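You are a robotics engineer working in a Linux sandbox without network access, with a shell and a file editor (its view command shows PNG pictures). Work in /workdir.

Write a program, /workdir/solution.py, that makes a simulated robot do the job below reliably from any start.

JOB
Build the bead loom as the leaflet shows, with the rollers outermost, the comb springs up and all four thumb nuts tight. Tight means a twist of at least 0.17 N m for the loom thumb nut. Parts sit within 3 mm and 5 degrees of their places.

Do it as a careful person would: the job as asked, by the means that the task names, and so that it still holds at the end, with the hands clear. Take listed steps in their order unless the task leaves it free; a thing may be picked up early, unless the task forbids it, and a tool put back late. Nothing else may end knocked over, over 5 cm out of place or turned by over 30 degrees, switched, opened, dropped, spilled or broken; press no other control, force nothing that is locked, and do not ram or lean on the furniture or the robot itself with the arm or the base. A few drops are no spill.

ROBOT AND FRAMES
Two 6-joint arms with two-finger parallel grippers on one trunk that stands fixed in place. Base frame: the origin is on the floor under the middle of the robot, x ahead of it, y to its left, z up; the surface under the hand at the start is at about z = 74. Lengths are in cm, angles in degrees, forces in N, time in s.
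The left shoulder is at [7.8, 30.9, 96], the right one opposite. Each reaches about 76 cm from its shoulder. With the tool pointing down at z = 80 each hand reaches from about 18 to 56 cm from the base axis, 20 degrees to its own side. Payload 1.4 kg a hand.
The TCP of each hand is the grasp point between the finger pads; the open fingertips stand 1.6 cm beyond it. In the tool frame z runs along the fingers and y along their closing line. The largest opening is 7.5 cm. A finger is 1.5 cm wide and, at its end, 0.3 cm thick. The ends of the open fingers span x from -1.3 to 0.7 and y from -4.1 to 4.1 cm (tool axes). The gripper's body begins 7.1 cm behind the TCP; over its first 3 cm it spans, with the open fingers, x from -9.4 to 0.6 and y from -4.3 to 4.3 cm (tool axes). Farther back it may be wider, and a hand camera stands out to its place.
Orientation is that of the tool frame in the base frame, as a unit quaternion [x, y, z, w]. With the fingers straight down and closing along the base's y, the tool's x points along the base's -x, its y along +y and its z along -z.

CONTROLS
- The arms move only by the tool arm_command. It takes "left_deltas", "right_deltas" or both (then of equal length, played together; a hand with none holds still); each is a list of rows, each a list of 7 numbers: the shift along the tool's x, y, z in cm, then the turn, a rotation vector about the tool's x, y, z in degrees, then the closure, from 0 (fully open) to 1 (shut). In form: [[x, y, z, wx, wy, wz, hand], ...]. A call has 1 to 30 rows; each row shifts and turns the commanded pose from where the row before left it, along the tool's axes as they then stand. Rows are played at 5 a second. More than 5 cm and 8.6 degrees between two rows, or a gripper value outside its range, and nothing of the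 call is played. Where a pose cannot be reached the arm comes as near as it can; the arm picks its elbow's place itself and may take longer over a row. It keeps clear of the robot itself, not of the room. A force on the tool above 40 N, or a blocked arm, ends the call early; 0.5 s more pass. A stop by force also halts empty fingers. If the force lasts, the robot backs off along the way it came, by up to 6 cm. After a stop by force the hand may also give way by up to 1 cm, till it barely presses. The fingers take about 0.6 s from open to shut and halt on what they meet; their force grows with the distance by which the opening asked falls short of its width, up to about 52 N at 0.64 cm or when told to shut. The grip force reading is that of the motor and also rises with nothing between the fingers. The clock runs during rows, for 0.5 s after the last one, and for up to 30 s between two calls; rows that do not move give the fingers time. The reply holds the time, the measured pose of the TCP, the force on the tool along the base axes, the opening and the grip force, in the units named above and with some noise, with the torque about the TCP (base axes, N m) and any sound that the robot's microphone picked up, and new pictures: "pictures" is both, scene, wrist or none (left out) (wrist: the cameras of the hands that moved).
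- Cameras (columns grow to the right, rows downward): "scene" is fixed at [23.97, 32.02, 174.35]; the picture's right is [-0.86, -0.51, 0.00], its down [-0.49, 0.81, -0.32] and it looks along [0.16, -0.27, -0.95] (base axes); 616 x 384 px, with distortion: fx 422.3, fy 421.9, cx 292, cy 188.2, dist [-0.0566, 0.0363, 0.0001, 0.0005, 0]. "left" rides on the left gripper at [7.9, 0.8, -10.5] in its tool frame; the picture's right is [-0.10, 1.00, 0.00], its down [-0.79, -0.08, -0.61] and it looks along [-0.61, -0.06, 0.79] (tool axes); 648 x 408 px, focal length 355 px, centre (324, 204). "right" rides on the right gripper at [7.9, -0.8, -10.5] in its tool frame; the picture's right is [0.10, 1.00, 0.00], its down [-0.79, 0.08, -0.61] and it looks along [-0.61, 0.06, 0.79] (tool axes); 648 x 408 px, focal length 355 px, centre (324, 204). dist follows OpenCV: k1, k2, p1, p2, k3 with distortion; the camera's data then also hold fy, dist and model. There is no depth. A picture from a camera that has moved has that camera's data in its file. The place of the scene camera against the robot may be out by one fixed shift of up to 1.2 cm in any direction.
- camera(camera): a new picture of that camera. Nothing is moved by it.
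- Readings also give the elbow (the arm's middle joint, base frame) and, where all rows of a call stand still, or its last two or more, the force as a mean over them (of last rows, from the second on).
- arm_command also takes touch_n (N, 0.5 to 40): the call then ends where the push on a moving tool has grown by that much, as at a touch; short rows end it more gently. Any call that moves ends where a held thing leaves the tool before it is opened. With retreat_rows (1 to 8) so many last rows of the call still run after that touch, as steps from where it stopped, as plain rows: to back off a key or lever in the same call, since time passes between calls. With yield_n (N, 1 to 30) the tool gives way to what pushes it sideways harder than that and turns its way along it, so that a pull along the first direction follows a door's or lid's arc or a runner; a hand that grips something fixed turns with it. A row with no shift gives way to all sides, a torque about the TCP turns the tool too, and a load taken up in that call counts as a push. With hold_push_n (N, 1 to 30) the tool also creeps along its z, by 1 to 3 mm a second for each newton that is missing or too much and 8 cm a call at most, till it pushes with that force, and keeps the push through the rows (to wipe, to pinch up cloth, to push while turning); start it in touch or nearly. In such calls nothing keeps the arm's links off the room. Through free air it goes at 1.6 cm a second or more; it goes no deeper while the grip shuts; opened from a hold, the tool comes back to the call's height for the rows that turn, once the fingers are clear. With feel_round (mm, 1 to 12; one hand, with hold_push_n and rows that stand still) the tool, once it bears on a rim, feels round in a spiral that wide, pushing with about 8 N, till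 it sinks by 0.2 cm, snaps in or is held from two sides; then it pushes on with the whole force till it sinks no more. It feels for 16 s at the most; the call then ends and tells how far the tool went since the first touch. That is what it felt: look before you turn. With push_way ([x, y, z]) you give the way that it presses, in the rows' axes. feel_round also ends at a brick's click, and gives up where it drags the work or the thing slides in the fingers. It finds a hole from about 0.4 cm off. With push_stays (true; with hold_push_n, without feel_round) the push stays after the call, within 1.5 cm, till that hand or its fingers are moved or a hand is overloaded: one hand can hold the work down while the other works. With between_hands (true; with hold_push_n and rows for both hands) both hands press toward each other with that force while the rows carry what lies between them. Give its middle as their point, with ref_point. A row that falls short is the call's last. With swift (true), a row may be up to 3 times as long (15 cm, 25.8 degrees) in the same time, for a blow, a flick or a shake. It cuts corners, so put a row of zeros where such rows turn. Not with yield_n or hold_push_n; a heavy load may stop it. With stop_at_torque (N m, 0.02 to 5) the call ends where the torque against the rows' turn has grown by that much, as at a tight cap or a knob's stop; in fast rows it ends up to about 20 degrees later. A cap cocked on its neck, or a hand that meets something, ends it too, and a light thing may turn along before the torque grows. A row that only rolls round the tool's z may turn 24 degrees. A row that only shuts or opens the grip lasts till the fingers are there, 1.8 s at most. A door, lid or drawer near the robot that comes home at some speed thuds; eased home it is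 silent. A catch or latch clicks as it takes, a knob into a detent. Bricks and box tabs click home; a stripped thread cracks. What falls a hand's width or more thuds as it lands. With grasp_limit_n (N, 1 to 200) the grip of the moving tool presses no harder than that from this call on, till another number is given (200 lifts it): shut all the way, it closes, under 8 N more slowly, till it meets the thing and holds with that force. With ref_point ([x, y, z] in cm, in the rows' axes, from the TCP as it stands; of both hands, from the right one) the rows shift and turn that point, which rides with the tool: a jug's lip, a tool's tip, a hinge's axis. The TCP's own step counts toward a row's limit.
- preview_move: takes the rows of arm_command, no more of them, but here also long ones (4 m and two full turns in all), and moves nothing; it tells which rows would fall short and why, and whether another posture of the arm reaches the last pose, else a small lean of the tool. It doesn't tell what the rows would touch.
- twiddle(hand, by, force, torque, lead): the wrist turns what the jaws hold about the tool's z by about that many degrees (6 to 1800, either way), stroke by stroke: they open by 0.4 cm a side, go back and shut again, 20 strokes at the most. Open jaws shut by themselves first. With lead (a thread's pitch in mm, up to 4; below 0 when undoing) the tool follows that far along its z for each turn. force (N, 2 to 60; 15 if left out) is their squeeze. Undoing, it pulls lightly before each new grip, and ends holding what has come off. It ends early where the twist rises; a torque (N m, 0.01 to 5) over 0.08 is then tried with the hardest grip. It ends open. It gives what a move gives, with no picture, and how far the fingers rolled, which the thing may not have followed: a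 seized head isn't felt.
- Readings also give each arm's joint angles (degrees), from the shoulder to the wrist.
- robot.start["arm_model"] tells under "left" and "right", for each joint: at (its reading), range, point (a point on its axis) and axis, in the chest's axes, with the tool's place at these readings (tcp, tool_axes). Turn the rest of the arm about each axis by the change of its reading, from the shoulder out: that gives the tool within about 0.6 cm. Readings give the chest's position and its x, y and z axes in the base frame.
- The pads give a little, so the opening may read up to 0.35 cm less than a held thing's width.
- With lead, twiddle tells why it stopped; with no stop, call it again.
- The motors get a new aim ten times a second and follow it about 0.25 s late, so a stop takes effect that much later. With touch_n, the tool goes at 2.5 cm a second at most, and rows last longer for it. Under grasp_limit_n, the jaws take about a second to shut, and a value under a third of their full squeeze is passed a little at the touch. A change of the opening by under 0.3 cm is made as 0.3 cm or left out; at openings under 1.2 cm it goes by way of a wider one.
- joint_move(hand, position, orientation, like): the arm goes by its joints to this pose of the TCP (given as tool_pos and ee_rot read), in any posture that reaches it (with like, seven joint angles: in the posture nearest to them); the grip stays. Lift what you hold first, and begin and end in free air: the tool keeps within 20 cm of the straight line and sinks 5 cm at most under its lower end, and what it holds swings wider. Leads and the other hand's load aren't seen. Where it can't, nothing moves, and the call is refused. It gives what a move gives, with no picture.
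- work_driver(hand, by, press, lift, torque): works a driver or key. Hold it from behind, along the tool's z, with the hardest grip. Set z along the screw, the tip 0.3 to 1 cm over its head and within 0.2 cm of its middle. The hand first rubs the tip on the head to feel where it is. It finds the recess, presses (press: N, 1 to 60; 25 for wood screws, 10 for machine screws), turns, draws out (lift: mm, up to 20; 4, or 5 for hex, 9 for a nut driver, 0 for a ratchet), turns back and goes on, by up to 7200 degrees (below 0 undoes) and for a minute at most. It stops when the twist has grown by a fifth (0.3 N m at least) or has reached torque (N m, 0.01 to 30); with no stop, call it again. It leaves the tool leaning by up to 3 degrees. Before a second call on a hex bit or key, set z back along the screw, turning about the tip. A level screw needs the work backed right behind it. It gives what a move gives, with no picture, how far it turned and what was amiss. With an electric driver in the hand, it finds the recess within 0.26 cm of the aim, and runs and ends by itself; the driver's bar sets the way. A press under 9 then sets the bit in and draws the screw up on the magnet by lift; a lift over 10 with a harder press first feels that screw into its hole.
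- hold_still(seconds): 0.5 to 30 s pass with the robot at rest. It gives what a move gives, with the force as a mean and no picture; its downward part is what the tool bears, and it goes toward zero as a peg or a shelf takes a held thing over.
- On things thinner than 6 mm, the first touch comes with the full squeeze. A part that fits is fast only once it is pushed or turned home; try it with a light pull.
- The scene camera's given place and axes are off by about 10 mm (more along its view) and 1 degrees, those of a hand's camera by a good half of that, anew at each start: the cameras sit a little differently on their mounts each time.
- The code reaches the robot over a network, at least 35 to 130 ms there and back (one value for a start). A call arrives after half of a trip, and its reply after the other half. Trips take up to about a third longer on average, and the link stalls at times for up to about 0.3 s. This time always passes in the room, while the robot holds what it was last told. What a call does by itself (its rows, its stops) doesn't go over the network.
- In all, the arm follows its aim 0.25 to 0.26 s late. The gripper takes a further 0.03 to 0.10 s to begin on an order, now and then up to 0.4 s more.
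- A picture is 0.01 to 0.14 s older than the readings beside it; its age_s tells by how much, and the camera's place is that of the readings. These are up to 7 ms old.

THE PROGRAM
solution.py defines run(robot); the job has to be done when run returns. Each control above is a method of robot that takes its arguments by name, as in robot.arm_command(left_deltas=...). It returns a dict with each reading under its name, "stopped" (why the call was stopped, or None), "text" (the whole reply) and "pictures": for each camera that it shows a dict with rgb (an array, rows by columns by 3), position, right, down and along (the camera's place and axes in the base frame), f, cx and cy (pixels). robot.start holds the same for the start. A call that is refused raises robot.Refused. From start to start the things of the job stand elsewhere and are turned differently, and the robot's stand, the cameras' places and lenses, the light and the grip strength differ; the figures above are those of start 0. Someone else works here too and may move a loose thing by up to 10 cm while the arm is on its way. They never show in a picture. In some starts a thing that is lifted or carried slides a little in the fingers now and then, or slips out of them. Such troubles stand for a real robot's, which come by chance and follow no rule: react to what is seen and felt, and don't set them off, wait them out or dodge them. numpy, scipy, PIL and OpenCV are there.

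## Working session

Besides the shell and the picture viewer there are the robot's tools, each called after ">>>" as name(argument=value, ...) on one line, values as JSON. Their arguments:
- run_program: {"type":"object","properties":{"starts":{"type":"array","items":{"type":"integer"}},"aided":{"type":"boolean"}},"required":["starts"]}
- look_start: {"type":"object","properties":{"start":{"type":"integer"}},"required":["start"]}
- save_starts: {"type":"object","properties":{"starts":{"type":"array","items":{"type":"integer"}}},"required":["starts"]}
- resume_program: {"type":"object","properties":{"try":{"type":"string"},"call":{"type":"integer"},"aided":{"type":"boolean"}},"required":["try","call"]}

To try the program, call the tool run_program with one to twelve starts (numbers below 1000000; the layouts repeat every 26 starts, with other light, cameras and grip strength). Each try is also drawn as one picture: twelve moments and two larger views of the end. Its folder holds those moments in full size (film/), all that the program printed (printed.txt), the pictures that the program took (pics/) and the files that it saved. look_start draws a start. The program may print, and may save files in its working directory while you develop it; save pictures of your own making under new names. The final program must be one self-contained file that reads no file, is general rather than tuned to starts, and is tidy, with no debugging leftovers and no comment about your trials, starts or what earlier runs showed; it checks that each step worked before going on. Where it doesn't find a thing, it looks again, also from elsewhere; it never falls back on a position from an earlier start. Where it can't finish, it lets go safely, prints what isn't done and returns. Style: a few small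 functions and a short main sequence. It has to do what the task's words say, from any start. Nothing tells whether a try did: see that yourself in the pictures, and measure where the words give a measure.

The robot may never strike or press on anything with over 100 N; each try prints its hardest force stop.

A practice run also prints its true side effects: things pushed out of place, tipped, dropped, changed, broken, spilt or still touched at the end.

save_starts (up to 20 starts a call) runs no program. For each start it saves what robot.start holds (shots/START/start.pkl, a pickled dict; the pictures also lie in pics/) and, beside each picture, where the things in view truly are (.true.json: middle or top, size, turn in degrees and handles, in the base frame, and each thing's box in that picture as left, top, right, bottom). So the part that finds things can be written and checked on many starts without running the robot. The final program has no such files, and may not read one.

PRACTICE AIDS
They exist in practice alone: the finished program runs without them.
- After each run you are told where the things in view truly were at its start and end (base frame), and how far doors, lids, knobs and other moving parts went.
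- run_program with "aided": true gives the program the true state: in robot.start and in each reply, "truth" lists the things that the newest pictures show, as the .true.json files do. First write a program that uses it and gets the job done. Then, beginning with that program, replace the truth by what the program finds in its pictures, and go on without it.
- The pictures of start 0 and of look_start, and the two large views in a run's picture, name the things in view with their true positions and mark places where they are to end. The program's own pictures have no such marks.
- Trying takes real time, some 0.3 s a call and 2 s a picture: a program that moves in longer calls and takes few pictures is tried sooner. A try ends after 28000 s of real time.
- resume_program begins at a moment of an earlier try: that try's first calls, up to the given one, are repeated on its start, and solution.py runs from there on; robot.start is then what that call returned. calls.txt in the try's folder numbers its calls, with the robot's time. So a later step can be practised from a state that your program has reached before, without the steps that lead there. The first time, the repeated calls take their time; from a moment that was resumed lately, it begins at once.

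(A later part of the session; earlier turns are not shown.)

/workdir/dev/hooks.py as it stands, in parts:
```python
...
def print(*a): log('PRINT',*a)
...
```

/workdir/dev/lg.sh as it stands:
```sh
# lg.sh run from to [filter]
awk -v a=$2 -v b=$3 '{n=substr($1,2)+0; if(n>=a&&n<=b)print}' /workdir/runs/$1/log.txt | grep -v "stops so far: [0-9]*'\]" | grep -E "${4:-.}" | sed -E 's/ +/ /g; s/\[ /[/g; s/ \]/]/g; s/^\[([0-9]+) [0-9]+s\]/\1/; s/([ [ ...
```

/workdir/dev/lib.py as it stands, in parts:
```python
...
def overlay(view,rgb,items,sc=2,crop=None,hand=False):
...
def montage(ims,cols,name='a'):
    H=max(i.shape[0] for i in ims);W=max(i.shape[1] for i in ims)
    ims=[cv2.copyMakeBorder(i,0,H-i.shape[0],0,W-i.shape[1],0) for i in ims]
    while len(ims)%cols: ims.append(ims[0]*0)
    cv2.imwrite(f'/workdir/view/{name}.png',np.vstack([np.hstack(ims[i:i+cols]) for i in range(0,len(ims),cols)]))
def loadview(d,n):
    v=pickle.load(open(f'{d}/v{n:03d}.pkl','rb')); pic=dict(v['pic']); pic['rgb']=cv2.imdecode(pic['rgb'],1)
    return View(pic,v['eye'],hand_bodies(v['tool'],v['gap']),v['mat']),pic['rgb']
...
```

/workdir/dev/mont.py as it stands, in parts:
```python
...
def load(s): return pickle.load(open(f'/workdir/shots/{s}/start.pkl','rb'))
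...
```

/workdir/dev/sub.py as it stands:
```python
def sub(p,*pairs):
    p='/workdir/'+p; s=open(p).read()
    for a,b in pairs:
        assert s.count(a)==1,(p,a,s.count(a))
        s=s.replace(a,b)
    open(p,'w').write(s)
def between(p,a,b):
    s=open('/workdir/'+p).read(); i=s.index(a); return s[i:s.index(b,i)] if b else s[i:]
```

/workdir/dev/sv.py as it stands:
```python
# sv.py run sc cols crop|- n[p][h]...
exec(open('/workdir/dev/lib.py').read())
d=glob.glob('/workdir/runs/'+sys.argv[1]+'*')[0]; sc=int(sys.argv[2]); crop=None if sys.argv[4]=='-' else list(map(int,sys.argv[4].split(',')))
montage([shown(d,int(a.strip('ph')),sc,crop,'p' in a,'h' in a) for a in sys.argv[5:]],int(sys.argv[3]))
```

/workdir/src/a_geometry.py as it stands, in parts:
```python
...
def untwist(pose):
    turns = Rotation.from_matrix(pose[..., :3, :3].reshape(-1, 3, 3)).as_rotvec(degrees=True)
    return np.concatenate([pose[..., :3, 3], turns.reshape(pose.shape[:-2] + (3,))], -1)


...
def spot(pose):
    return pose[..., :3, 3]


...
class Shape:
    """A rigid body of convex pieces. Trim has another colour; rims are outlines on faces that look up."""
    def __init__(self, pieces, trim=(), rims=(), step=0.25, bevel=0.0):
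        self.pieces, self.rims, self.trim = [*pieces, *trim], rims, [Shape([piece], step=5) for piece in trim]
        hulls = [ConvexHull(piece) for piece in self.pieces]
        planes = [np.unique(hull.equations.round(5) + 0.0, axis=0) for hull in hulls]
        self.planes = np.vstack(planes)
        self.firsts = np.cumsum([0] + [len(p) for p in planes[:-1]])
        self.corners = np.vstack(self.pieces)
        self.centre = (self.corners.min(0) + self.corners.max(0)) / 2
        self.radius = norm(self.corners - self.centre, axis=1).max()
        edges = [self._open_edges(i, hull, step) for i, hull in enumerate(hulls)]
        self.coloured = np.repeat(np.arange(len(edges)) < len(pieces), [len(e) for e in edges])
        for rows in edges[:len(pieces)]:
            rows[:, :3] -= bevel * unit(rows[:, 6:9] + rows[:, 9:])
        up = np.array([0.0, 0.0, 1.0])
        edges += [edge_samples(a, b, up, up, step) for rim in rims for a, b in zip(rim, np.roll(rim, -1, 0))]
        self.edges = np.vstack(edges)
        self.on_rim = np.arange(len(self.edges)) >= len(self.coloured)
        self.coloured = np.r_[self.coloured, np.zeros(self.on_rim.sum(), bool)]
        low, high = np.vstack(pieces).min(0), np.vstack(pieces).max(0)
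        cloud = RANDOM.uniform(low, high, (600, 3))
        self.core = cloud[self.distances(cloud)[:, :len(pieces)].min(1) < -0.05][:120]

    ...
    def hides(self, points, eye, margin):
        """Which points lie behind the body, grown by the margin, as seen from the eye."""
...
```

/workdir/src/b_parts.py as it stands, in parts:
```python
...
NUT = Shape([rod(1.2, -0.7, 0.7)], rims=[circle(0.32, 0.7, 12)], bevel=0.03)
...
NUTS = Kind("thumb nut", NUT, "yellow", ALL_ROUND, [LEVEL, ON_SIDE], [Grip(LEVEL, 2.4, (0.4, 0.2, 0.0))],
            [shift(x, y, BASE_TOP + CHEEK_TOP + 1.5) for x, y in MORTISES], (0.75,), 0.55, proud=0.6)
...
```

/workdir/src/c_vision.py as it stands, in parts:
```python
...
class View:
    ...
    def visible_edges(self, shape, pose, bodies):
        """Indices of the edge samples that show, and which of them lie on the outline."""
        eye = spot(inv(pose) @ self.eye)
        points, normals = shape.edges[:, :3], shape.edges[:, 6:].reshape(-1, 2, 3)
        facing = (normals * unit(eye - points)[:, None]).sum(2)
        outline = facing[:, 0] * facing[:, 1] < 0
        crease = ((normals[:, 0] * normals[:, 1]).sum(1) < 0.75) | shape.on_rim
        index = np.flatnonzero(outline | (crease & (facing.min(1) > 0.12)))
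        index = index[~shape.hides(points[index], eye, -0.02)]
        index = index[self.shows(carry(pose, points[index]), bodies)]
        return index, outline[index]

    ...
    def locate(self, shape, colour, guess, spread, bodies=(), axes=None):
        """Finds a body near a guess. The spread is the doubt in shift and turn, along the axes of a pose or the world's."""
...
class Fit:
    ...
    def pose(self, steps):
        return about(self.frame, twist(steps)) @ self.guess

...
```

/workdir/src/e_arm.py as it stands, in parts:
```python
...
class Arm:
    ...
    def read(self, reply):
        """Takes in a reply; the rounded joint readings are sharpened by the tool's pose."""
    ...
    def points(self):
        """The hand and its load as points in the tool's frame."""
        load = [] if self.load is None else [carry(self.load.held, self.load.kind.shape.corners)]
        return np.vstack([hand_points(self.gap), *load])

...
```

```bash
cd /workdir; for s in 0 2 4 19; do echo "== $s"; W=170 bash dev/lg.sh 018_start$s 0 9999 'PRINT|CHECKPOINT|plan |TEXT|Error|END|stroke' | head -60; done
```

```text
== 0
50 CHECKPOINT real 118 cpu 4
68 CHECKPOINT real 187 cpu 19
68 plan cheek left seat 0 cost 2.3 w 6.8 pick [55.59 40.32 80.03] [.55 .25 -.79] put z [.61 .04 -.79]
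89 CHECKPOINT taken real 223 cpu 21
117 CHECKPOINT put real 290 cpu 24
117 plan cheek left seat 2 cost .4 w 1.4 pick [45.91 35.96 80.08] [.11 -.23 -.97] put z [.02 -.26 -.97]
134 CHECKPOINT taken real 319 cpu 25
172 CHECKPOINT put real 415 cpu 30
172 plan roller right seat 0 cost .1 w 2.4 pick [43.59 -16.1 76.86] [.13 .01 -.99] put z [.13 .01 -.99]
190 CHECKPOINT taken real 442 cpu 31
215 CHECKPOINT put real 489 cpu 36
215 plan comb bar right seat 0 cost .3 w 1.2 pick [44.15 -26.26 76.77] [.26 .02 -.97] put z [.26 .02 -.97]
230 CHECKPOINT taken real 510 cpu 37
256 CHECKPOINT put real 561 cpu 40
256 plan cap right seat 0 cost 1.9 w 2.3 pick [63.15 -30.67 76.01] [.31 .39 -.87] put z [-.03 .5 -.87]
261 TEXT arm_command None ['the right forearm leant on something, up to 10 N']
263 TEXT arm_command None ['the right forearm leant on something, up to 9 N']
265 TEXT arm_command stopped in row 4 (right hand): the arm was blocked; the commanded pose is now the measured one ['the right forearm leant on something, up to 15 N', '
265 PRINT cap: stopped in row 4 (right hand): the arm was blocked; the commanded pose is now the measured one
265 CHECKPOINT trouble real 575 cpu 41
267 TEXT arm_command stopped in row 6 (right hand): the arm was blocked; the commanded pose is now the measured one ['the right forearm leant on something, up to 12 N', '
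267 PRINT cap: stopped in row 6 (right hand): the arm was blocked; the commanded pose is now the measured one
267 CHECKPOINT trouble real 576 cpu 41
269 TEXT arm_command stopped in row 7 (right hand): the force on the tool passed its limit at 40 N (the readings are from after the stop); the commanded pose is now the m
269 PRINT cap: stopped in row 7 (right hand): the force on the tool passed its limit at 40 N (the readings are from after the stop); the commanded pose is now the measure
269 CHECKPOINT trouble real 578 cpu 41
273 plan cap right seat 0 cost 4.4 w 2.3 pick [63.29 -30.63 75.71] [.31 .39 -.87] put z [-.03 .5 -.87]
277 TEXT arm_command None ['the right forearm leant on something, up to 6 N']
279 TEXT arm_command None ['the right forearm leant on something, up to 13 N']
284 TEXT arm_command None ['the right forearm leant on something, up to 9 N']
287 CHECKPOINT taken real 606 cpu 41
288 TEXT arm_command stopped in row 9 (right hand): the arm was blocked; the commanded pose is now the measured one ['the right forearm leant on something, up to 16 N', '
288 PRINT cap: stopped in row 9 (right hand): the arm was blocked; the commanded pose is now the measured one
288 CHECKPOINT trouble real 609 cpu 41
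306 plan cap right seat 0 cost 2.9 w 2.3 pick [46.78 4.15 78.23] [.49 .02 -.87] put z [-.03 .5 -.87]
320 CHECKPOINT taken real 677 cpu 42
342 CHECKPOINT put real 733 cpu 44
342 plan cap right seat 2 cost 1.7 w 2.3 pick [64.3 -17.65 76.01] [.49 -.06 -.87] put z [-.03 .5 -.87]
345 PRINT cap: the cap is not where it was
345 CHECKPOINT trouble real 740 cpu 44
 if TROUBLES[0]>=TROUBLES[1]: raise SystemError('too many troubles')
SystemError: too many troubles
345 END real 740 cpu 44
== 2
50 CHECKPOINT real 113 cpu 4
79 CHECKPOINT real 228 cpu 32
79 plan cheek left seat 1 cost .0 w 1.4 pick [35.08 31.59 80.04] [-. . -1.] put z [. -. -1.]
100 CHECKPOINT taken real 263 cpu 33
126 CHECKPOINT put real 335 cpu 36
126 plan cheek left seat 3 cost .0 w 1.4 pick [45.26 27.44 80.01] [-. . -1.] put z [-. -. -1.]
139 CHECKPOINT taken real 359 cpu 37
170 CHECKPOINT put real 437 cpu 42
170 plan roller right seat 1 cost .9 w 2.4 pick [33.96 -24.99 76.78] [.38 . -.93] put z [.38 .16 -.91]
188 CHECKPOINT taken real 460 cpu 43
238 CHECKPOINT put real 532 cpu 47
238 plan comb bar right seat 1 cost 1.0 w 1.2 pick [28.32 -45.44 75.95] [.35 .15 -.92] put z [.38 . -.92]
252 CHECKPOINT taken real 553 cpu 47
281 CHECKPOINT put real 609 cpu 50
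281 plan cap left seat 1 cost .7 w 2.3 pick [53.01 4.4 76.14] [-.01 -.26 -.96] put z [. -.26 -.97]
299 CHECKPOINT taken real 643 cpu 51
337 CHECKPOINT put real 728 cpu 54
337 plan cap left seat 3 cost .6 w 2.3 pick [52.48 15.94 76.19] [.1 .08 -.99] put z [-. -.13 -.99]
356 CHECKPOINT taken real 753 cpu 54
391 CHECKPOINT put real 836 cpu 55
391 plan thumb nut left seat 1 cost .0 w 2.4 pick [24.75 -17.34 75.9] [. . -1.] put z [. . -1.]
404 CHECKPOINT taken real 864 cpu 58
743 PRINT thumb nut: the thumb nut does not go into its place
743 CHECKPOINT trouble real 1463 cpu 68
746 TEXT arm_command None ['heard: thud']
748 TEXT arm_command None ['heard: thud, thud']
751 PRINT thumb nut: no place to set the thumb nut down
751 CHECKPOINT trouble real 1510 cpu 71
757 PRINT thumb nut: no place to set the thumb nut down
757 CHECKPOINT trouble real 1535 cpu 72
763 PRINT thumb nut: no place to set the thumb nut down
763 CHECKPOINT trouble real 1556 cpu 73
769 PRINT thumb nut: no place to set the thumb nut down
769 CHECKPOINT trouble real 1573 cpu 75
 if TROUBLES[0]>=TROUBLES[1]: raise SystemError('too many troubles')
SystemError: too many troubles
769 END real 1573 cpu 75
== 4
50 CHECKPOINT real 123 cpu 4
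73 CHECKPOINT real 208 cpu 24
73 plan cheek left seat 1 cost .1 w 1.4 pick [42.07 33.06 80.14] [.01 .13 -.99] put z [-. -.13 -.99]
92 CHECKPOINT taken real 242 cpu 25
121 CHECKPOINT put real 320 cpu 28
121 plan cheek left seat 3 cost .0 w 1.4 pick [47.53 32.69 80.12] [-. . -1.] put z [-. -. -1.]
138 CHECKPOINT taken real 350 cpu 29
214 CHECKPOINT put real 508 cpu 42
214 plan roller right seat 1 cost 3.7 w 2.4 pick [44.48 -26.94 76.86] [.61 -.01 -.79] put z [.61 .26 -.75]
232 CHECKPOINT taken real 533 cpu 43
280 PRINT roller: the loom is not where it was
280 CHECKPOINT trouble real 616 cpu 50
296 plan roller left seat 1 cost 1.0 w 2.4 pick [50.6 6.16 78.26] [.1 .06 -.99] put z [.13 -. -.99]
308 PRINT roller: the fingers do not get round the roller
308 CHECKPOINT trouble real 677 cpu 52
313 plan roller left seat 1 cost .8 w 2.4 pick [50.68 6.27 78.66] [.19 .1 -.98] put z [.26 -. -.97]
327 CHECKPOINT taken real 714 cpu 53
363 CHECKPOINT put real 783 cpu 56
363 plan comb bar right seat None cost 2.7 w 1.2 pick [40.04 -42.26 76.03] [-.11 .08 -.99] put z [-. -.13 -.99]
377 CHECKPOINT taken real 817 cpu 57
391 plan comb bar left seat 1 cost .1 w 1.2 pick [39.4 -3.1 75.96] [-. -.12 -.99] put z [.13 -. -.99]
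407 CHECKPOINT taken real 894 cpu 58
438 CHECKPOINT put real 969 cpu 60
438 plan cap left seat 1 cost 3.6 w 2.3 pick [64.29 16.46 76.01] [.17 -.47 -.87] put z [-.01 -.5 -.87]
455 CHECKPOINT taken real 997 cpu 61
543 CHECKPOINT put real 1161 cpu 65
543 plan cap left seat 3 cost 2.5 w 2.3 pick [60.99 22.23 75.93] [.34 .5 -.79] put z [-.01 -.61 -.79]
546 PRINT cap: the cap is not where it was
546 CHECKPOINT trouble real 1167 cpu 65
553 plan cap left seat 3 cost 3.1 w 2.3 pick [61.13 22.49 75.92] [.35 .5 -.79] put z [-.01 -.61 -.79]
556 PRINT cap: the cap is not where it was
556 CHECKPOINT trouble real 1184 cpu 66
563 plan cap left seat 3 cost 2.8 w 2.3 pick [61.1 22.49 75.92] [.35 .5 -.79] put z [-.01 -.61 -.79]
566 PRINT cap: the cap is not where it was
566 CHECKPOINT trouble real 1202 cpu 67
 if TROUBLES[0]>=TROUBLES[1]: raise SystemError('too many troubles')
SystemError: too many troubles
566 END real 1202 cpu 67
== 19
50 CHECKPOINT real 119 cpu 4
71 CHECKPOINT real 191 cpu 20
71 plan cheek left seat 0 cost .9 w 1.4 pick [44.25 42.21 80.11] [-.04 .38 -.92] put z [.01 -.38 -.92]
87 CHECKPOINT taken real 224 cpu 21
124 CHECKPOINT put real 328 cpu 25
124 plan cheek left seat 2 cost .0 w 1.4 pick [38.82 41.78 80.13] [-.01 . -1.] put z [. -. -1.]
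141 CHECKPOINT taken real 358 cpu 26
182 CHECKPOINT put real 451 cpu 32
182 plan roller right seat 0 cost .3 w 2.4 pick [33.26 -14.74 76.05] [.12 .23 -.97] put z [.26 .01 -.97]
199 CHECKPOINT taken real 476 cpu 33
233 CHECKPOINT put real 533 cpu 37
233 plan comb bar right seat 0 cost .9 w 1.2 pick [35.6 -34.15 76.17] [-. .26 -.97] put z [.26 .01 -.97]
250 CHECKPOINT taken real 556 cpu 38
283 CHECKPOINT put real 617 cpu 41
283 plan cap left seat 0 cost 2.7 w 6.8 pick [60.24 28.41 76.24] [.37 -.09 -.92] put z [.38 .01 -.92]
305 CHECKPOINT taken real 655 cpu 41
341 CHECKPOINT put real 718 cpu 43
341 plan cap left seat 2 cost .0 w 2.3 pick [33.2 -2.92 75.94] [. -. -1.] put z [. -. -1.]
358 CHECKPOINT taken real 744 cpu 44
381 CHECKPOINT put real 802 cpu 46
381 plan thumb nut right seat 0 cost 1.5 w 2.4 pick [54.41 -10.95 76.17] [-.07 .38 -.92] put z [-.08 .37 -.92]
397 CHECKPOINT taken real 844 cpu 49
727 PRINT thumb nut: the thumb nut does not go into its place
727 CHECKPOINT trouble real 1472 cpu 57
744 plan thumb nut left seat 0 cost .6 w 2.4 pick [34.84 5.7 76.09] [.21 .15 -.97] put z [-.04 -.26 -.97]
764 CHECKPOINT taken real 1566 cpu 61
1133 PRINT thumb nut: the thumb nut does not go into its place
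1133 CHECKPOINT trouble real 2577 cpu 74
1148 plan thumb nut right seat 0 cost 2.7 w 2.4 pick [59.17 -29.7 76.08] [.35 .36 -.87] put z [.15 .48 -.87]
1161 TEXT arm_command stopped in row 2 (right hand): the force on the tool passed its limit at 40 N (the readings are from after the stop); the commanded pose is now the 
1161 PRINT thumb nut: stopped in row 2 (right hand): the force on the tool passed its limit at 40 N (the readings are from after the stop); the commanded pose is now the 
1161 CHECKPOINT trouble real 2636 cpu 77
1166 plan thumb nut left seat 0 cost 1.1 w 2.4 pick [34.82 18.09 76.14] [.07 -.37 -.93] put z [-.05 -.38 -.92]
1185 CHECKPOINT taken real 2675 cpu 79
1553 PRINT thumb nut: the thumb nut does not go into its place
1553 CHECKPOINT trouble real 3669 cpu 85
1568 plan thumb nut left seat 0 cost 3.5 w 2.4 pick [34.64 17.73 75.94] [.37 -.05 -.93] put z [.14 -.36 -.92]
1586 CHECKPOINT taken real 3748 cpu 89
1588 PRINT thumb nut: the loom is not where it was
1588 CHECKPOINT trouble real 3760 cpu 90
 if TROUBLES[0]>=TROUBLES[1]: raise SystemError('too many troubles')
SystemError: too many troubles
1588 END real 3760 cpu 90
```

```bash
cd /workdir && W=150 bash dev/lg.sh 018_start2 404 480 | grep -v "FRAME" | head -70
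```

```text
404 v98 NUT n12 e0.67 c0.99 at [24.84 -17.26 75.98] d [-.04 -.03 -.02] [.01 -.01 -.]
404 v98 NUT n12 e0.75 c0.98 at [24.83 -17.26 75.99] d [-.05 -.03 -.02] [.21 -.33 -.01]
404 v98 NUT n12 e1.00 c0.99 at [24.75 -17.32 76.17] d [-.13 -.09 .17] [2.34 -3.58 -.06]
404 taken F [-.2 .9 -.6] gap 2.28 lag [.07 -.27 -.03 -.59 .49 .46]
404 CHECKPOINT taken real 864 cpu 58
404 PUT
406 v99 NUT n12 e1.00 c0.99 at [43.63 10.92 84.54] d [. -. .] [. . -.]
408 v100 NUT n12 e1.00 c0.99 at [43.83 11.04 84.08] d [. -. .] [. . .]
416 settle in 8 miss [-3.57 -3.42 .14 -.1 .49 -.67]
418 v101 NUT n12 e1.00 c0.97 at [44.2 11.4 83.81] d [. -. .] [. . .]
422 settle in 4 miss [-.14 -.19 -.03 .2 .2 .01]
423 v102 NUT n12 e1.00 c0.96 at [44.09 11.38 83.86] d [. -. .] [. . -.]
423 settle in 0 miss [-.47 -.11 .13 .23 .2 .]
423 LOWER off [.14 -.02 1.12] [-.28 -.24 -.]
423 rest h 1.12 xy [.14 -.02] [-.28 -.24 -.] F [.9 -.2 .]
424 sink h .38 xy [-.01 .17] [.78 .37 -.03] F [-2. .6 1.8]
425 press h .35 xy [-.01 .05] [.65 .3 -.05] F [.9 1.1 6.6]
426 press h .19 xy [-.02 .08] [.51 .32 -.03] F [1.6 .6 13.4]
427 press h .18 xy [. .09] [.38 .24 -.04] F [1.7 1.7 16.]
428 v103 NUT n12 e0.67 c0.97 at [43.9 11.28 83.1] d [-. -. -.] [. . -.]
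428 v103 NUT n12 e1.00 c0.97 at [43.89 11.27 83.1] d [-. -.02 .] [.01 -. -.]
428 v103 NUT n12 e1.00 c0.97 at [43.89 11.26 83.11] d [-. -.02 .01] [.33 -.06 .]
428 v103 NUT n12 e1.00 c0.97 at [43.87 11.2 83.28] d [-.02 -.09 .18] [3.74 -.72 .01]
428 rest h .60 xy [. -.01] [3.96 -.64 -.] F [-.1 .3 3.]
430 v104 NUT n12 e1.00 c0.97 at [43.92 11.27 83.36] d [-. . .] [. -. -.]
438 settle in 8 miss [.19 -6.1 .56 -1.43 .19 -.18]
440 v105 NUT n12 e1.00 c0.97 at [44.01 11.73 83.76] d [. -. .] [. -. -.]
448 settle in 8 miss [1.67 -2.52 .38 -1.01 .16 .05]
449 v106 NUT n12 e1.00 c0.97 at [44. 11.71 83.8] d [-. -. -.] [. -. -.]
457 settle in 8 miss [.24 -5.58 .44 -.84 .16 -.]
459 v107 NUT n12 e1.00 c0.97 at [43.98 11.71 83.78] d [-. -. .] [. -. -.]
467 settle in 8 miss [1.19 -1.92 .36 -.75 .15 -.06]
468 v108 NUT n12 e1.00 c0.97 at [43.94 11.58 83.75] d [-. -. .] [. -. -.]
468 LOWER off [.1 .31 1.07] [.94 -.2 -.]
468 rest h 1.07 xy [.1 .31] [.94 -.2 -.] F [.3 .3 .1]
469 sink h .88 xy [.07 .27] [1.03 -.08 -.07] F [-1.7 -.4 .9]
470 bear h .81 xy [.17 .41] [1.05 -.08 .23] F [.2 .3 1.9]
471 bear h .60 xy [.2 .55] [1.36 -.05 .22] F [-1. -2. 8.1]
472 bear h .56 xy [.13 .37] [1.39 -. .06] F [-1.1 -.6 8.9]
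474 v109 NUT n12 e1.00 c0.97 at [43.94 11.57 83.45] d [-. -. .] [. -. -.]
474 rest h .76 xy [.1 .26] [.93 .04 .] F [.4 -.1 1.3]
476 v110 NUT n12 e1.00 c0.96 at [44. 11.69 83.46] d [-. -. .] [. -. -.]
```

```bash
cd /workdir && W=150 bash dev/lg.sh 018_start19 397 730 'LOWER|bear|press' | head -50
```

```text
431 LOWER off [-.1 .08 1.05] [-.2 -.75 -.]
433 bear h .79 xy [-.04 .12] [-.11 -.69 .11] F [-1.3 -.3 3.6]
434 bear h .51 xy [-.16 .09] [-.52 -.44 .11] F [-2.8 -1.1 8.]
435 bear h .49 xy [-.02 -.02] [-.49 -.54 -.01] F [-2.6 -1.1 8.1]
476 LOWER off [-.14 -.03 1.19] [-.1 -1.11 -.]
478 bear h .80 xy [-.18 .06] [.02 -.92 .09] F [-2.2 -.6 3.3]
479 bear h .55 xy [-.18 -.04] [-.36 -.85 .08] F [-2.1 .7 7.]
480 bear h .52 xy [-.17 -.05] [-.36 -.84 .07] F [-2.5 -.2 7.9]
522 LOWER off [-.14 .18 .93] [-.19 -1.3 -.]
524 bear h .82 xy [-.13 .26] [-.06 -1.31 .07] F [-1.8 -.1 2.3]
525 bear h .54 xy [-.13 .15] [-.44 -1.19 .08] F [.4 -1.3 8.4]
526 bear h .52 xy [-.13 .14] [-.46 -1.15 .03] F [. -1. 9.9]
562 LOWER off [-.04 .03 .99] [.31 -.65 -.]
564 bear h .84 xy [-.11 .14] [.4 -.6 .09] F [-.5 .5 4.2]
565 bear h .56 xy [-.14 .07] [.04 -.59 .22] F [-1.8 1.3 7.6]
566 bear h .53 xy [-.09 .02] [.03 -.57 .11] F [-.7 .9 8.8]
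607 LOWER off [-.11 -.02 1.1] [.51 -1.27 -.]
609 bear h .90 xy [-.15 .08] [.65 -1.21 .15] F [.1 . 2.5]
610 bear h .60 xy [-.18 -.03] [.27 -1.07 .14] F [-1.9 .4 7.6]
611 bear h .59 xy [-.05 -.16] [.29 -1.07 -.09] F [-1.3 1.1 8.2]
645 LOWER off [-.08 .13 .97] [1.08 -.9 .]
647 bear h .86 xy [-.1 .14] [1.2 -.89 .11] F [-.9 -.6 3.9]
648 bear h .59 xy [-.03 -.02] [.81 -.82 -.04] F [-.6 -.1 8.7]
649 bear h .57 xy [-.02 .01] [.83 -.82 -.08] F [-1.5 -.7 9.5]
691 LOWER off [-.08 .17 1.08] [-.07 -1.14 -.]
693 bear h .88 xy [-.16 .4] [.13 -1.05 .25] F [.2 -.3 3.6]
694 bear h .57 xy [-.11 .15] [-.33 -.88 .02] F [-1.4 -.9 7.4]
695 bear h .56 xy [-.06 .15] [-.33 -.94 .01] F [.3 -1.2 9.8]
719 LOWER off [-.08 .02 1.02] [.14 -1.06 -.]
721 bear h .87 xy [-.17 .22] [.27 -1.07 .26] F [.8 .4 3.2]
722 bear h .60 xy [-.09 .06] [-.07 -1.06 .16] F [1.2 1.3 7.5]
723 bear h .56 xy [-.12 .09] [-.11 -.99 .13] F [-1.5 1.4 7.6]
```

```bash
cd /workdir && W=130 bash dev/lg.sh 018_start19 395 478 | head -60; python3 dev/sv.py 018_start2 3 3 224,130,424,330 98 102 103 105 109 115
```

```text
397 v93 NUT n12 e1.00 c0.88 at [53.81 -10.86 75.85] d [-.02 .08 -.02] [-.01 -.01 .]
397 taken F [1. 1.3 -1.] gap 2.27 lag [.07 -.25 -.08 -.55 .61 .41]
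397 CHECKPOINT taken real 844 cpu 49
397 PUT
399 v94 NUT n12 e1.00 c0.93 at [51.26 -.72 83.56] d [-. -. -.] [. -. .]
399 v94 FRAME n56 e0.89 c0.89 at [46.75 11.97 73.9] d [.24 -.01 -.1] [.15 -.17 .01]
401 v95 NUT n12 e0.92 c0.90 at [51.75 -.54 83.92] d [. -. .] [. . .]
401 v95 FRAME n58 e0.88 c0.94 at [46.8 11.91 73.88] d [.05 -.07 -.12] [.18 -.13 -.14]
406 settle in 5 miss [.44 .4 .95 .21 .16 .39]
407 v96 NUT n12 e1.00 c0.91 at [51.62 -.55 83.41] d [. . -.] [-. . -.]
407 v96 FRAME n57 e0.79 c0.99 at [46.84 11.82 73.86] d [.04 -.09 -.14] [.12 -.1 -.01]
415 settle in 8 miss [3.7 -2.37 .69 .34 .51 .14]
417 v97 NUT n12 e1.00 c0.91 at [51.48 -.44 83.46] d [. . .] [-. . -.]
417 v97 FRAME n37 e0.95 c0.95 at [46.76 11.85 73.86] d [-.08 .03 -.14] [.02 -.07 -.08]
420 settle in 3 miss [.83 -.21 .86 .5 .74 .26]
421 v98 NUT n12 e1.00 c0.91 at [51.51 -.53 83.43] d [. . .] [-. . -.]
421 v98 FRAME n58 e0.90 c0.95 at [46.81 11.8 73.87] d [.06 -.06 -.13] [.15 -.13 .03]
429 settle in 8 miss [3.46 -1.31 .27 .25 .63 .15]
431 v99 NUT n12 e1.00 c0.91 at [51.41 -.47 83.54] d [. . .] [-. . -.]
431 v99 FRAME n36 e0.97 c1.00 at [46.71 11.84 73.84] d [-.1 .04 -.16] [-. -.06 -.09]
431 LOWER off [-.1 .08 1.05] [-.2 -.75 -.]
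431 rest h 1.05 xy [-.1 .08] [-.2 -.75 -.] F [-2.2 -.4 -1.]
432 sink h .81 xy [-.07 .06] [-.23 -.6 -.06] F [-1.2 -.2 -.8]
433 bear h .79 xy [-.04 .12] [-.11 -.69 .11] F [-1.3 -.3 3.6]
434 bear h .51 xy [-.16 .09] [-.52 -.44 .11] F [-2.8 -1.1 8.]
435 bear h .49 xy [-.02 -.02] [-.49 -.54 -.01] F [-2.6 -1.1 8.1]
436 v100 NUT n12 e1.00 c0.91 at [51.51 -.5 83.4] d [. -. .] [-. -. -.]
436 v100 FRAME n56 e1.00 c0.91 at [46.8 11.85 73.84] d [.09 . -.16] [.2 -.14 .06]
436 rest h .94 xy [-.09 .06] [-.34 -.58 -.] F [-.5 -1.2 1.2]
438 v101 NUT n12 e1.00 c0.91 at [51.49 -.49 83.42] d [. . .] [-. -. -.]
438 v101 FRAME n54 e1.00 c0.97 at [46.77 11.84 73.85] d [-.03 -.01 -.15] [.18 -.12 .02]
446 settle in 8 miss [2.96 -1.07 .72 .18 1.03 .31]
448 v102 NUT n12 e1.00 c0.91 at [51.42 -.52 83.41] d [-. -. .] [-. -. -.]
448 v102 FRAME n54 e0.96 c0.96 at [46.76 11.87 73.84] d [-.01 .03 -.16] [.19 -.12 .02]
456 settle in 8 miss [4.57 -1.13 .3 -.36 .65 .26]
457 v103 NUT n12 e1.00 c0.91 at [51.47 -.6 83.53] d [. . -.] [-. . .]
457 v103 FRAME n55 e0.85 c0.99 at [46.76 11.87 73.85] d [-.01 .01 -.15] [.15 -.12 .]
465 settle in 8 miss [3.8 -.92 -.14 -.35 .55 .4]
467 v104 NUT n12 e1.00 c0.91 at [51.48 -.56 83.65] d [. -. .] [-. -. -.]
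467 v104 FRAME n55 e0.95 c0.96 at [46.76 11.89 73.86] d [. .02 -.14] [.16 -.12 .]
475 settle in 8 miss [4.22 -.35 -.24 .13 .95 .23]
476 v105 NUT n12 e1.00 c0.92 at [51.48 -.57 83.68] d [. -. .] [-. . -.]
476 v105 FRAME n56 e0.88 c0.96 at [46.8 11.85 73.86] d [.04 -.04 -.14] [.13 -.14 -.]
476 LOWER off [-.14 -.03 1.19] [-.1 -1.11 -.]
476 rest h 1.19 xy [-.14 -.03] [-.1 -1.11 -.] F [2.3 .1 -.4]
477 sink h .80 xy [-.24 .02] [-.12 -.93 .1] F [-3.8 -.8 1.6]
478 bear h .80 xy [-.18 .06] [.02 -.92 .09] F [-2.2 -.6 3.3]
```

View /workdir/view/a.png

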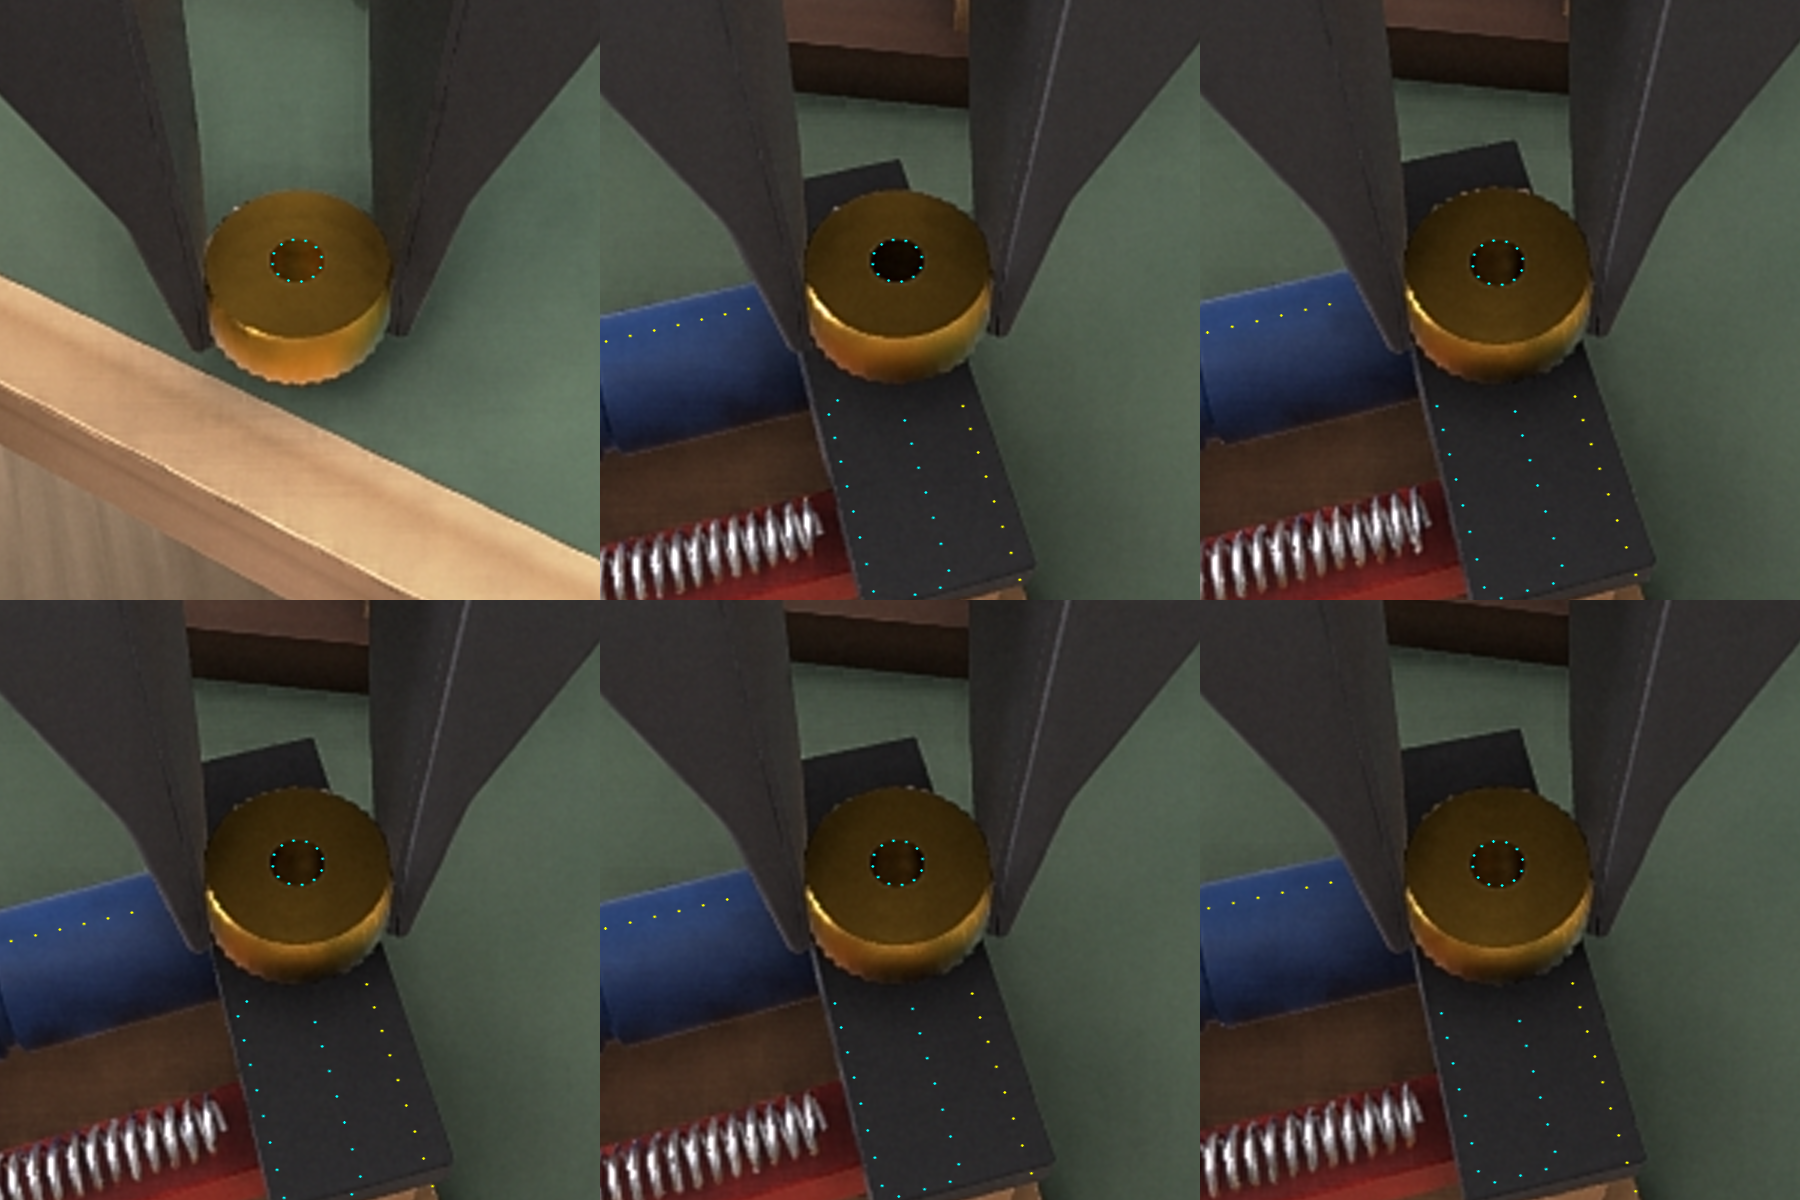

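```bash
cd /workdir && cat > /tmp/t.py <<'E'
exec(open('/workdir/dev/lib.py').read())
P=pickle.load(open('runs/018_start19/plays.pkl','rb'))
for p in P:
    if 407<=p[0]<=430 or 447<=p[0]<=456: print(p[0],p[8],'kick',p[4][0]-p[3],'moved',p[5]-p[3],'F',np.array(p[7]))
    if p[0]==407: print(p[5])
E
python3 /tmp/t.py | sed -E 's/ +/ /g; s/([ [-])0\./\1./g'
```

```text
407 rest kick [ .03 -.25 -.04 -.54 .49 .41] moved [-.05 -.08 .23 -.09 -.01 .03] F [-1. -.5 -.5]
[ 23.17 59.68 50.4 59.1 24.77 -105.98]
408 pulse kick [ .03 -3.62 -.04 -1.54 -2.31 -1.74] moved [-.01 .09 -.22 .09 . -.01] F [1.5 .8 .3]
409 pulse kick [ .06 -3.91 -.06 -.52 -2.66 -2.07] moved [ .04 -.1 .2 -.1 . -.01] F [ .3 -.3 -1.5]
410 pulse kick [ .08 -4.16 -.04 -1.76 -3.34 -2.28] moved [ .06 -.37 .6 -.4 -.17 -.23] F [ 2. .5 -.2]
411 pulse kick [ .09 -3.97 -.03 -1.6 -3.51 -1.9 ] moved [-.03 .01 -. -.02 -.03 .02] F [.4 1.2 .4]
412 pulse kick [ .03 -4.17 -.05 -1.87 -2.79 .41] moved [ .02 .1 -.17 .03 .05 -.01] F [3.5 .1 3.8]
413 pulse kick [ .1 -4.62 -.06 -.52 -3.55 -2.18] moved [ .16 -.21 .28 -.13 -.33 -.08] F [ 2.5 .1 -.7]
414 pulse kick [-2.08 -4.37 -.04 -2.14 2.21 1.54] moved [-.12 -.15 .36 -.21 .42 .18] F [ .9 .8 -.4]
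415 pulse kick [ .06 -4.54 -.04 -2.24 -3.89 -2.35] moved [ .1 -.24 .34 -.27 -.34 -.29] F [ 1.6 .1 -.4]
417 rest kick [ .18 -.25 -.04 -.62 .61 .5 ] moved [ .05 .06 -.09 .02 .05 .01] F [ .6 .3 -1.4]
418 pulse kick [ .03 -4.57 -.05 -1.91 -3.49 -2.17] moved [ . -.05 .1 -.24 -.11 -.1 ] F [3.3 .3 2. ]
419 pulse kick [ .08 -4.85 -.05 -.53 -3.57 .41] moved [ .03 -.11 .16 -.03 -.14 .02] F [ 1.7 1.3 -.3]
420 pulse kick [ .06 -4.99 -.05 -1.58 -3.27 -2.24] moved [ .01 -.08 .02 -. -.21 -.15] F [ 2.3 .6 -.6]
421 rest kick [ .06 -.25 -.05 -.52 .49 .41] moved [-.01 -.08 .26 -.09 .04 .04] F [-.2 . -.2]
422 pulse kick [-2.18 -4.89 -.04 -2.09 2.58 .41] moved [-.44 -.66 .52 .01 1.36 .02] F [-2.1 -.4 -.1]
423 pulse kick [ .03 3.41 -.03 -3.51 -3.64 1.32] moved [ .03 .66 -.06 -.45 -.15 -.02] F [-.7 .3 1.2]
424 pulse kick [ .11 -4.94 -.05 -2.57 -3.76 .41] moved [ .12 -.06 .01 -.01 -.27 -.04] F [ .1 -.3 -1.7]
425 pulse kick [ .12 -5.23 -.05 -2.78 -4.11 -1.98] moved [ .13 -.04 -.13 .09 -.41 -.14] F [1. .7 .3]
426 pulse kick [ .12 -5.37 -.05 -2.97 -4.09 .41] moved [ .21 -.55 .49 -.15 -.85 .06] F [-1.3 -.4 -1.7]
427 pulse kick [-2.1 2.48 -.03 -3.61 2.71 .41] moved [-.17 .28 -.38 .23 .87 -.07] F [ 2. .3 -.3]
428 pulse kick [ .03 -.24 -.06 -3.5 -3.52 .41] moved [-.04 -.07 .29 -.19 -.06 .06] F [-1.3 -.2 -1.7]
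429 pulse kick [ .03 -4.67 -.04 -3.7 -3.24 .41] moved [ .04 .01 -.09 .01 -.11 .01] F [.4 1.3 . ]
448 rest kick [ .2 -.25 -.04 -.63 .6 .5 ] moved [ .13 .03 -.02 -.03 .03 -. ] F [ .3 . -1. ]
449 pulse kick [-2.43 -.25 -.05 -3.04 2.25 .41] moved [-.3 -.07 .1 .03 .6 -.02] F [ .7 -.8 -1.1]
450 pulse kick [ .03 2.81 -2.86 -.52 -3.41 .41] moved [-.01 .39 -.67 .47 . -.02] F [-.5 .3 -.5]
451 pulse kick [ .07 -4.35 -.06 -3.28 -3.59 -1.82] moved [ .14 -.05 -.05 -. -.34 -.07] F [ 1.1 .8 -.1]
452 pulse kick [-2.34 -.25 -.05 -3.52 1.57 1.21] moved [-.11 . .08 -. .32 -.01] F [ 2.7 2.2 -.9]
453 pulse kick [ .05 -4.43 -.05 -3.63 -3.71 .41] moved [ . -.39 .79 -.62 -.29 .08] F [-1. .5 -.8]
454 pulse kick [ .05 2.36 -2.53 -.58 -2.98 -1.85] moved [ .04 .33 -.69 .48 -.08 -.09] F [2.2 1.2 .1]
455 pulse kick [ .1 -4.21 -.06 -3.11 -3.54 -1.81] moved [ .12 -.06 .07 -.11 -.17 -.07] F [3.2 1.2 3. ]
456 pulse kick [-2.48 -.25 -.05 -3.32 2.01 1.5 ] moved [-.16 -.17 .42 -.18 .64 .16] F [ .5 .3 -.5]
```

```bash
cd /workdir && python3 - <<'E'
exec(open('dev/sub.py').read())
sub('src/a_geometry.py',("        self.pieces, self.rims, self.trim = [*pieces, *trim], rims, [Shape([piece], step=5) for piece in trim]\n",
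"        self.pieces, self.rims, self.bevel = [*pieces, *trim], rims, bevel\n        self.trim = [Shape([piece], step=5) for piece in trim]\n"))
sub('src/c_vision.py',("shape.hides(points[index], eye, -0.02)","shape.hides(points[index], eye, -0.02 - shape.bevel)"))
E
cat dev/dims.py; cat > /tmp/t.py <<'E'
exec(open('/workdir/dev/lib.py').read())
ims=[]
for d,ns in (('runs/018_start2',[98,99,100,102,103,104,105,109,115,150]),('runs/018_start19',[93,94,95,96,97,99,100,101,105,106,130])):
    M=pickle.load(open(d+'/matches.pkl','rb'))
    for n in ns:
        v,rgb=loadview(d,n); g=[m for m in M if m[0]==n and m[1]=='NUT'][-1][3]; F=[m for m in M if m[0]==n and m[1]=='FRAME']; tool=v.hand[0][1]
        m=v.locate(NUT,'yellow',g,(.4,.1,.4,2,3,2),axes=tool); s=''
        if F: s=untwist(inv(F[-1][3]@NUTS.seats[1 if d.endswith('2') else 0])@m.pose)[:3]
        print(n,'n%d e%.2f cl%.2f'%(m.seen,m.edges,m.closeness),'in hand',spot(inv(tool)@m.pose),'tilt',m.pose[:2,2]*57,'d',spot(m.pose)-spot(g),'seat',s)
        if n in (98,103,94,100): ims.append(overlay(v,rgb,[(NUT,m.pose)],4,(250,160,400,290)))
montage(ims,2)
E
python3 /tmp/t.py | sed -E 's/ +/ /g; s/([ [-])0\./\1./g'
```

```text
# dims.py SHAPE runs... : corrections to the model's distinct coordinates
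exec(open('/workdir/dev/lib.py').read())
name=sys.argv[1]; S=globals()[name]; OBS=[]; rnd=name in('ROLLER','NUT')
for d in sorted(sum([glob.glob('/workdir/runs/'+r+'*') for r in sys.argv[2:]],[])):
  M=pickle.load(open(d+'/matches.pkl','rb'))
  for n in sorted({m[0] for m in M if m[1]==name}):
    ms=[m for m in M if m[0]==n and m[1]==name]; m=max(ms,key=lambda m:m[5]*m[6]*(m[4]>20))
    if m[5]<.75 or m[6]<.7 or m[4]<20: continue
    view,rgb=loadview(d,n); tool=view.hand[0][1]; held=norm(spot(tool)-carry(m[3],S.centre)[0])<2.5
    if any(norm(spot(o[1])-spot(m[3]))<1 and o[0]==d and o[2]==held and norm(o[3]-spot(view.eye))<1.5 for o in OBS): continue
    idx,o=view.visible_edges(S,m[3],[]); px,nn=view.edge_pixels(S.edges[idx],m[3]); off,con=view.nearest_edges(px,nn,4); ok=(con>8)&(abs(off)<4)
    OBS.append((d,m[3],held,spot(view.eye),inv(view.eye)@m[3],S.edges[idx][ok],(px+off[:,None]*nn)[ok],nn[ok],S.coloured[idx][ok]|S.on_rim[idx][ok],S.on_rim[idx][ok]))
print(len(OBS),'views',sum(o[2] for o in OBS),'held')
def feats(o):
    E=o[5]; P=E[:,:3]; F={}
    for i,p in enumerate(P):
        tag='' if o[8][i] else 'trim '
        if name=='COMB' and tag:
            v=p-[p[0],0,1.3]; F.setdefault('trim r',np.zeros_like(P))[i]=unit(v); F.setdefault('trim z',np.zeros_like(P))[i]=[0,0,1]; continue
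        if rnd or tag or o[9][i]:
            F.setdefault(tag+'r%.1f'%norm(p[:2]),np.zeros_like(P))[i]=unit(p*[1,1,0]); axes=[2]
        else: axes=[0,1,2]
        for a in axes:
            if abs(E[i,3+a])<.01:
                v=p[a] if a==2 and not rnd else abs(p[a]); F.setdefault(tag+'xyz'[a]+'%.2f'%v+('' if a<2 or o[2] or p[2]>S.corners[:,2].min()+.01 or rnd else ' lying'),np.zeros_like(P))[i,a]=1 if a==2 and not rnd else np.sign(p[a])
    return F
FE=[feats(o) for o in OBS]; N=sorted({k for f in FE for k in f}); p=np.zeros(len(N)); Ts=[o[4] for o in OBS]
def res(p,T,o,F):
    P=o[5][:,:3]+sum(F[k]*p[N.index(k)] for k in F); L=carry(T,P); return ((L[:,:2]/L[:,2:]*354.7+[323.5,203.5]-o[6])*o[7]).sum(1)
for it in range(10):
    A=np.eye(len(N))*100; b=100*p; keep=[]; R=[]
    for T,o,F in zip(Ts,OBS,FE):
        r=res(p,T,o,F); w=1/(1+(r/(2 if it<4 else .7))**2); R.append(r)
        J=np.array([(res(p,T@twist(e*1e-3),o,F)-r)/1e-3 for e in np.eye(6)]).T; G=np.zeros((len(r),len(N)))
        for k in F: G[:,N.index(k)]=(res(p+np.eye(len(N))[N.index(k)]*1e-3,T,o,F)-r)/1e-3
        H=inv(J.T@(w[:,None]*J)+np.diag([1,1,1,.1,.1,.1])); C=J.T@(w[:,None]*G); A+=G.T@(w[:,None]*G)-C.T@H@C; b+=G.T@(w*r)-C.T@H@J.T@(w*r); keep.append((H,C,J.T@(w*r)))
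    d=-np.linalg.solve(A,b); p+=d; Ts=[T@twist(-H@(g+C@d)) for T,(H,C,g) in zip(Ts,keep)]
    if it in(0,9): print('median|r| %.3f'%np.median(abs(np.concatenate(R))))
print('  '.join('%s:%+.2f(%d)'%(k,v,sum((norm(f[k],axis=1)>0).sum() for f in FE if k in f)) for k,v in zip(N,p)))
98 n34 e0.47 cl0.38 in hand [-.01 . 1.25] tilt [-2.78 -3.06] d [ .07 .05 -.13] seat 
99 n34 e0.65 cl0.49 in hand [.02 . 1.25] tilt [.44 .38] d [ . .05 -.13] seat [-.25 -.23 1.72]
100 n34 e0.68 cl0.50 in hand [-. -. 1.26] tilt [-.16 .45] d [ .01 .07 -.15] seat [-.09 -.23 1.23]
102 n34 e0.65 cl0.53 in hand [ .01 -. 1.26] tilt [-.16 .73] d [ .01 .06 -.14] seat [.15 .04 .98]
103 n34 e0.68 cl0.55 in hand [ .12 -. 1.08] tilt [-.47 -3.74] d [ .01 .06 -.14] seat [.01 .04 .46]
104 n34 e0.71 cl0.58 in hand [.11 . 1.09] tilt [-.57 -3.71] d [ .01 .06 -.14] seat [.02 .1 .5 ]
105 n34 e0.68 cl0.47 in hand [ .1 -. 1.1] tilt [-.15 -1.64] d [ .01 .06 -.16] seat [.09 .38 .88]
109 n34 e0.65 cl0.50 in hand [.12 . 1.08] tilt [ .05 -.88] d [ .01 .05 -.14] seat [.11 .31 .63]
115 n34 e0.62 cl0.41 in hand [ .06 -. 1.13] tilt [-.87 .04] d [ .02 .1 -.19] seat [-.03 .21 .53]Traceback (most recent call last):
  File "/tmp/t.py", line 6, in <module>
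    v,rgb=loadview(d,n); g=[m for m in M if m[0]==n and m[1]=='NUT'][-1][3]; F=[m for m in M if m[0]==n and m[1]=='FRAME']; tool=v.hand[0][1]
                           ~~~~~~~~~~~~~~~~~~~~~~~~~~~~~~~~~~~~~~~~~^^^^
IndexError: list index out of range
```

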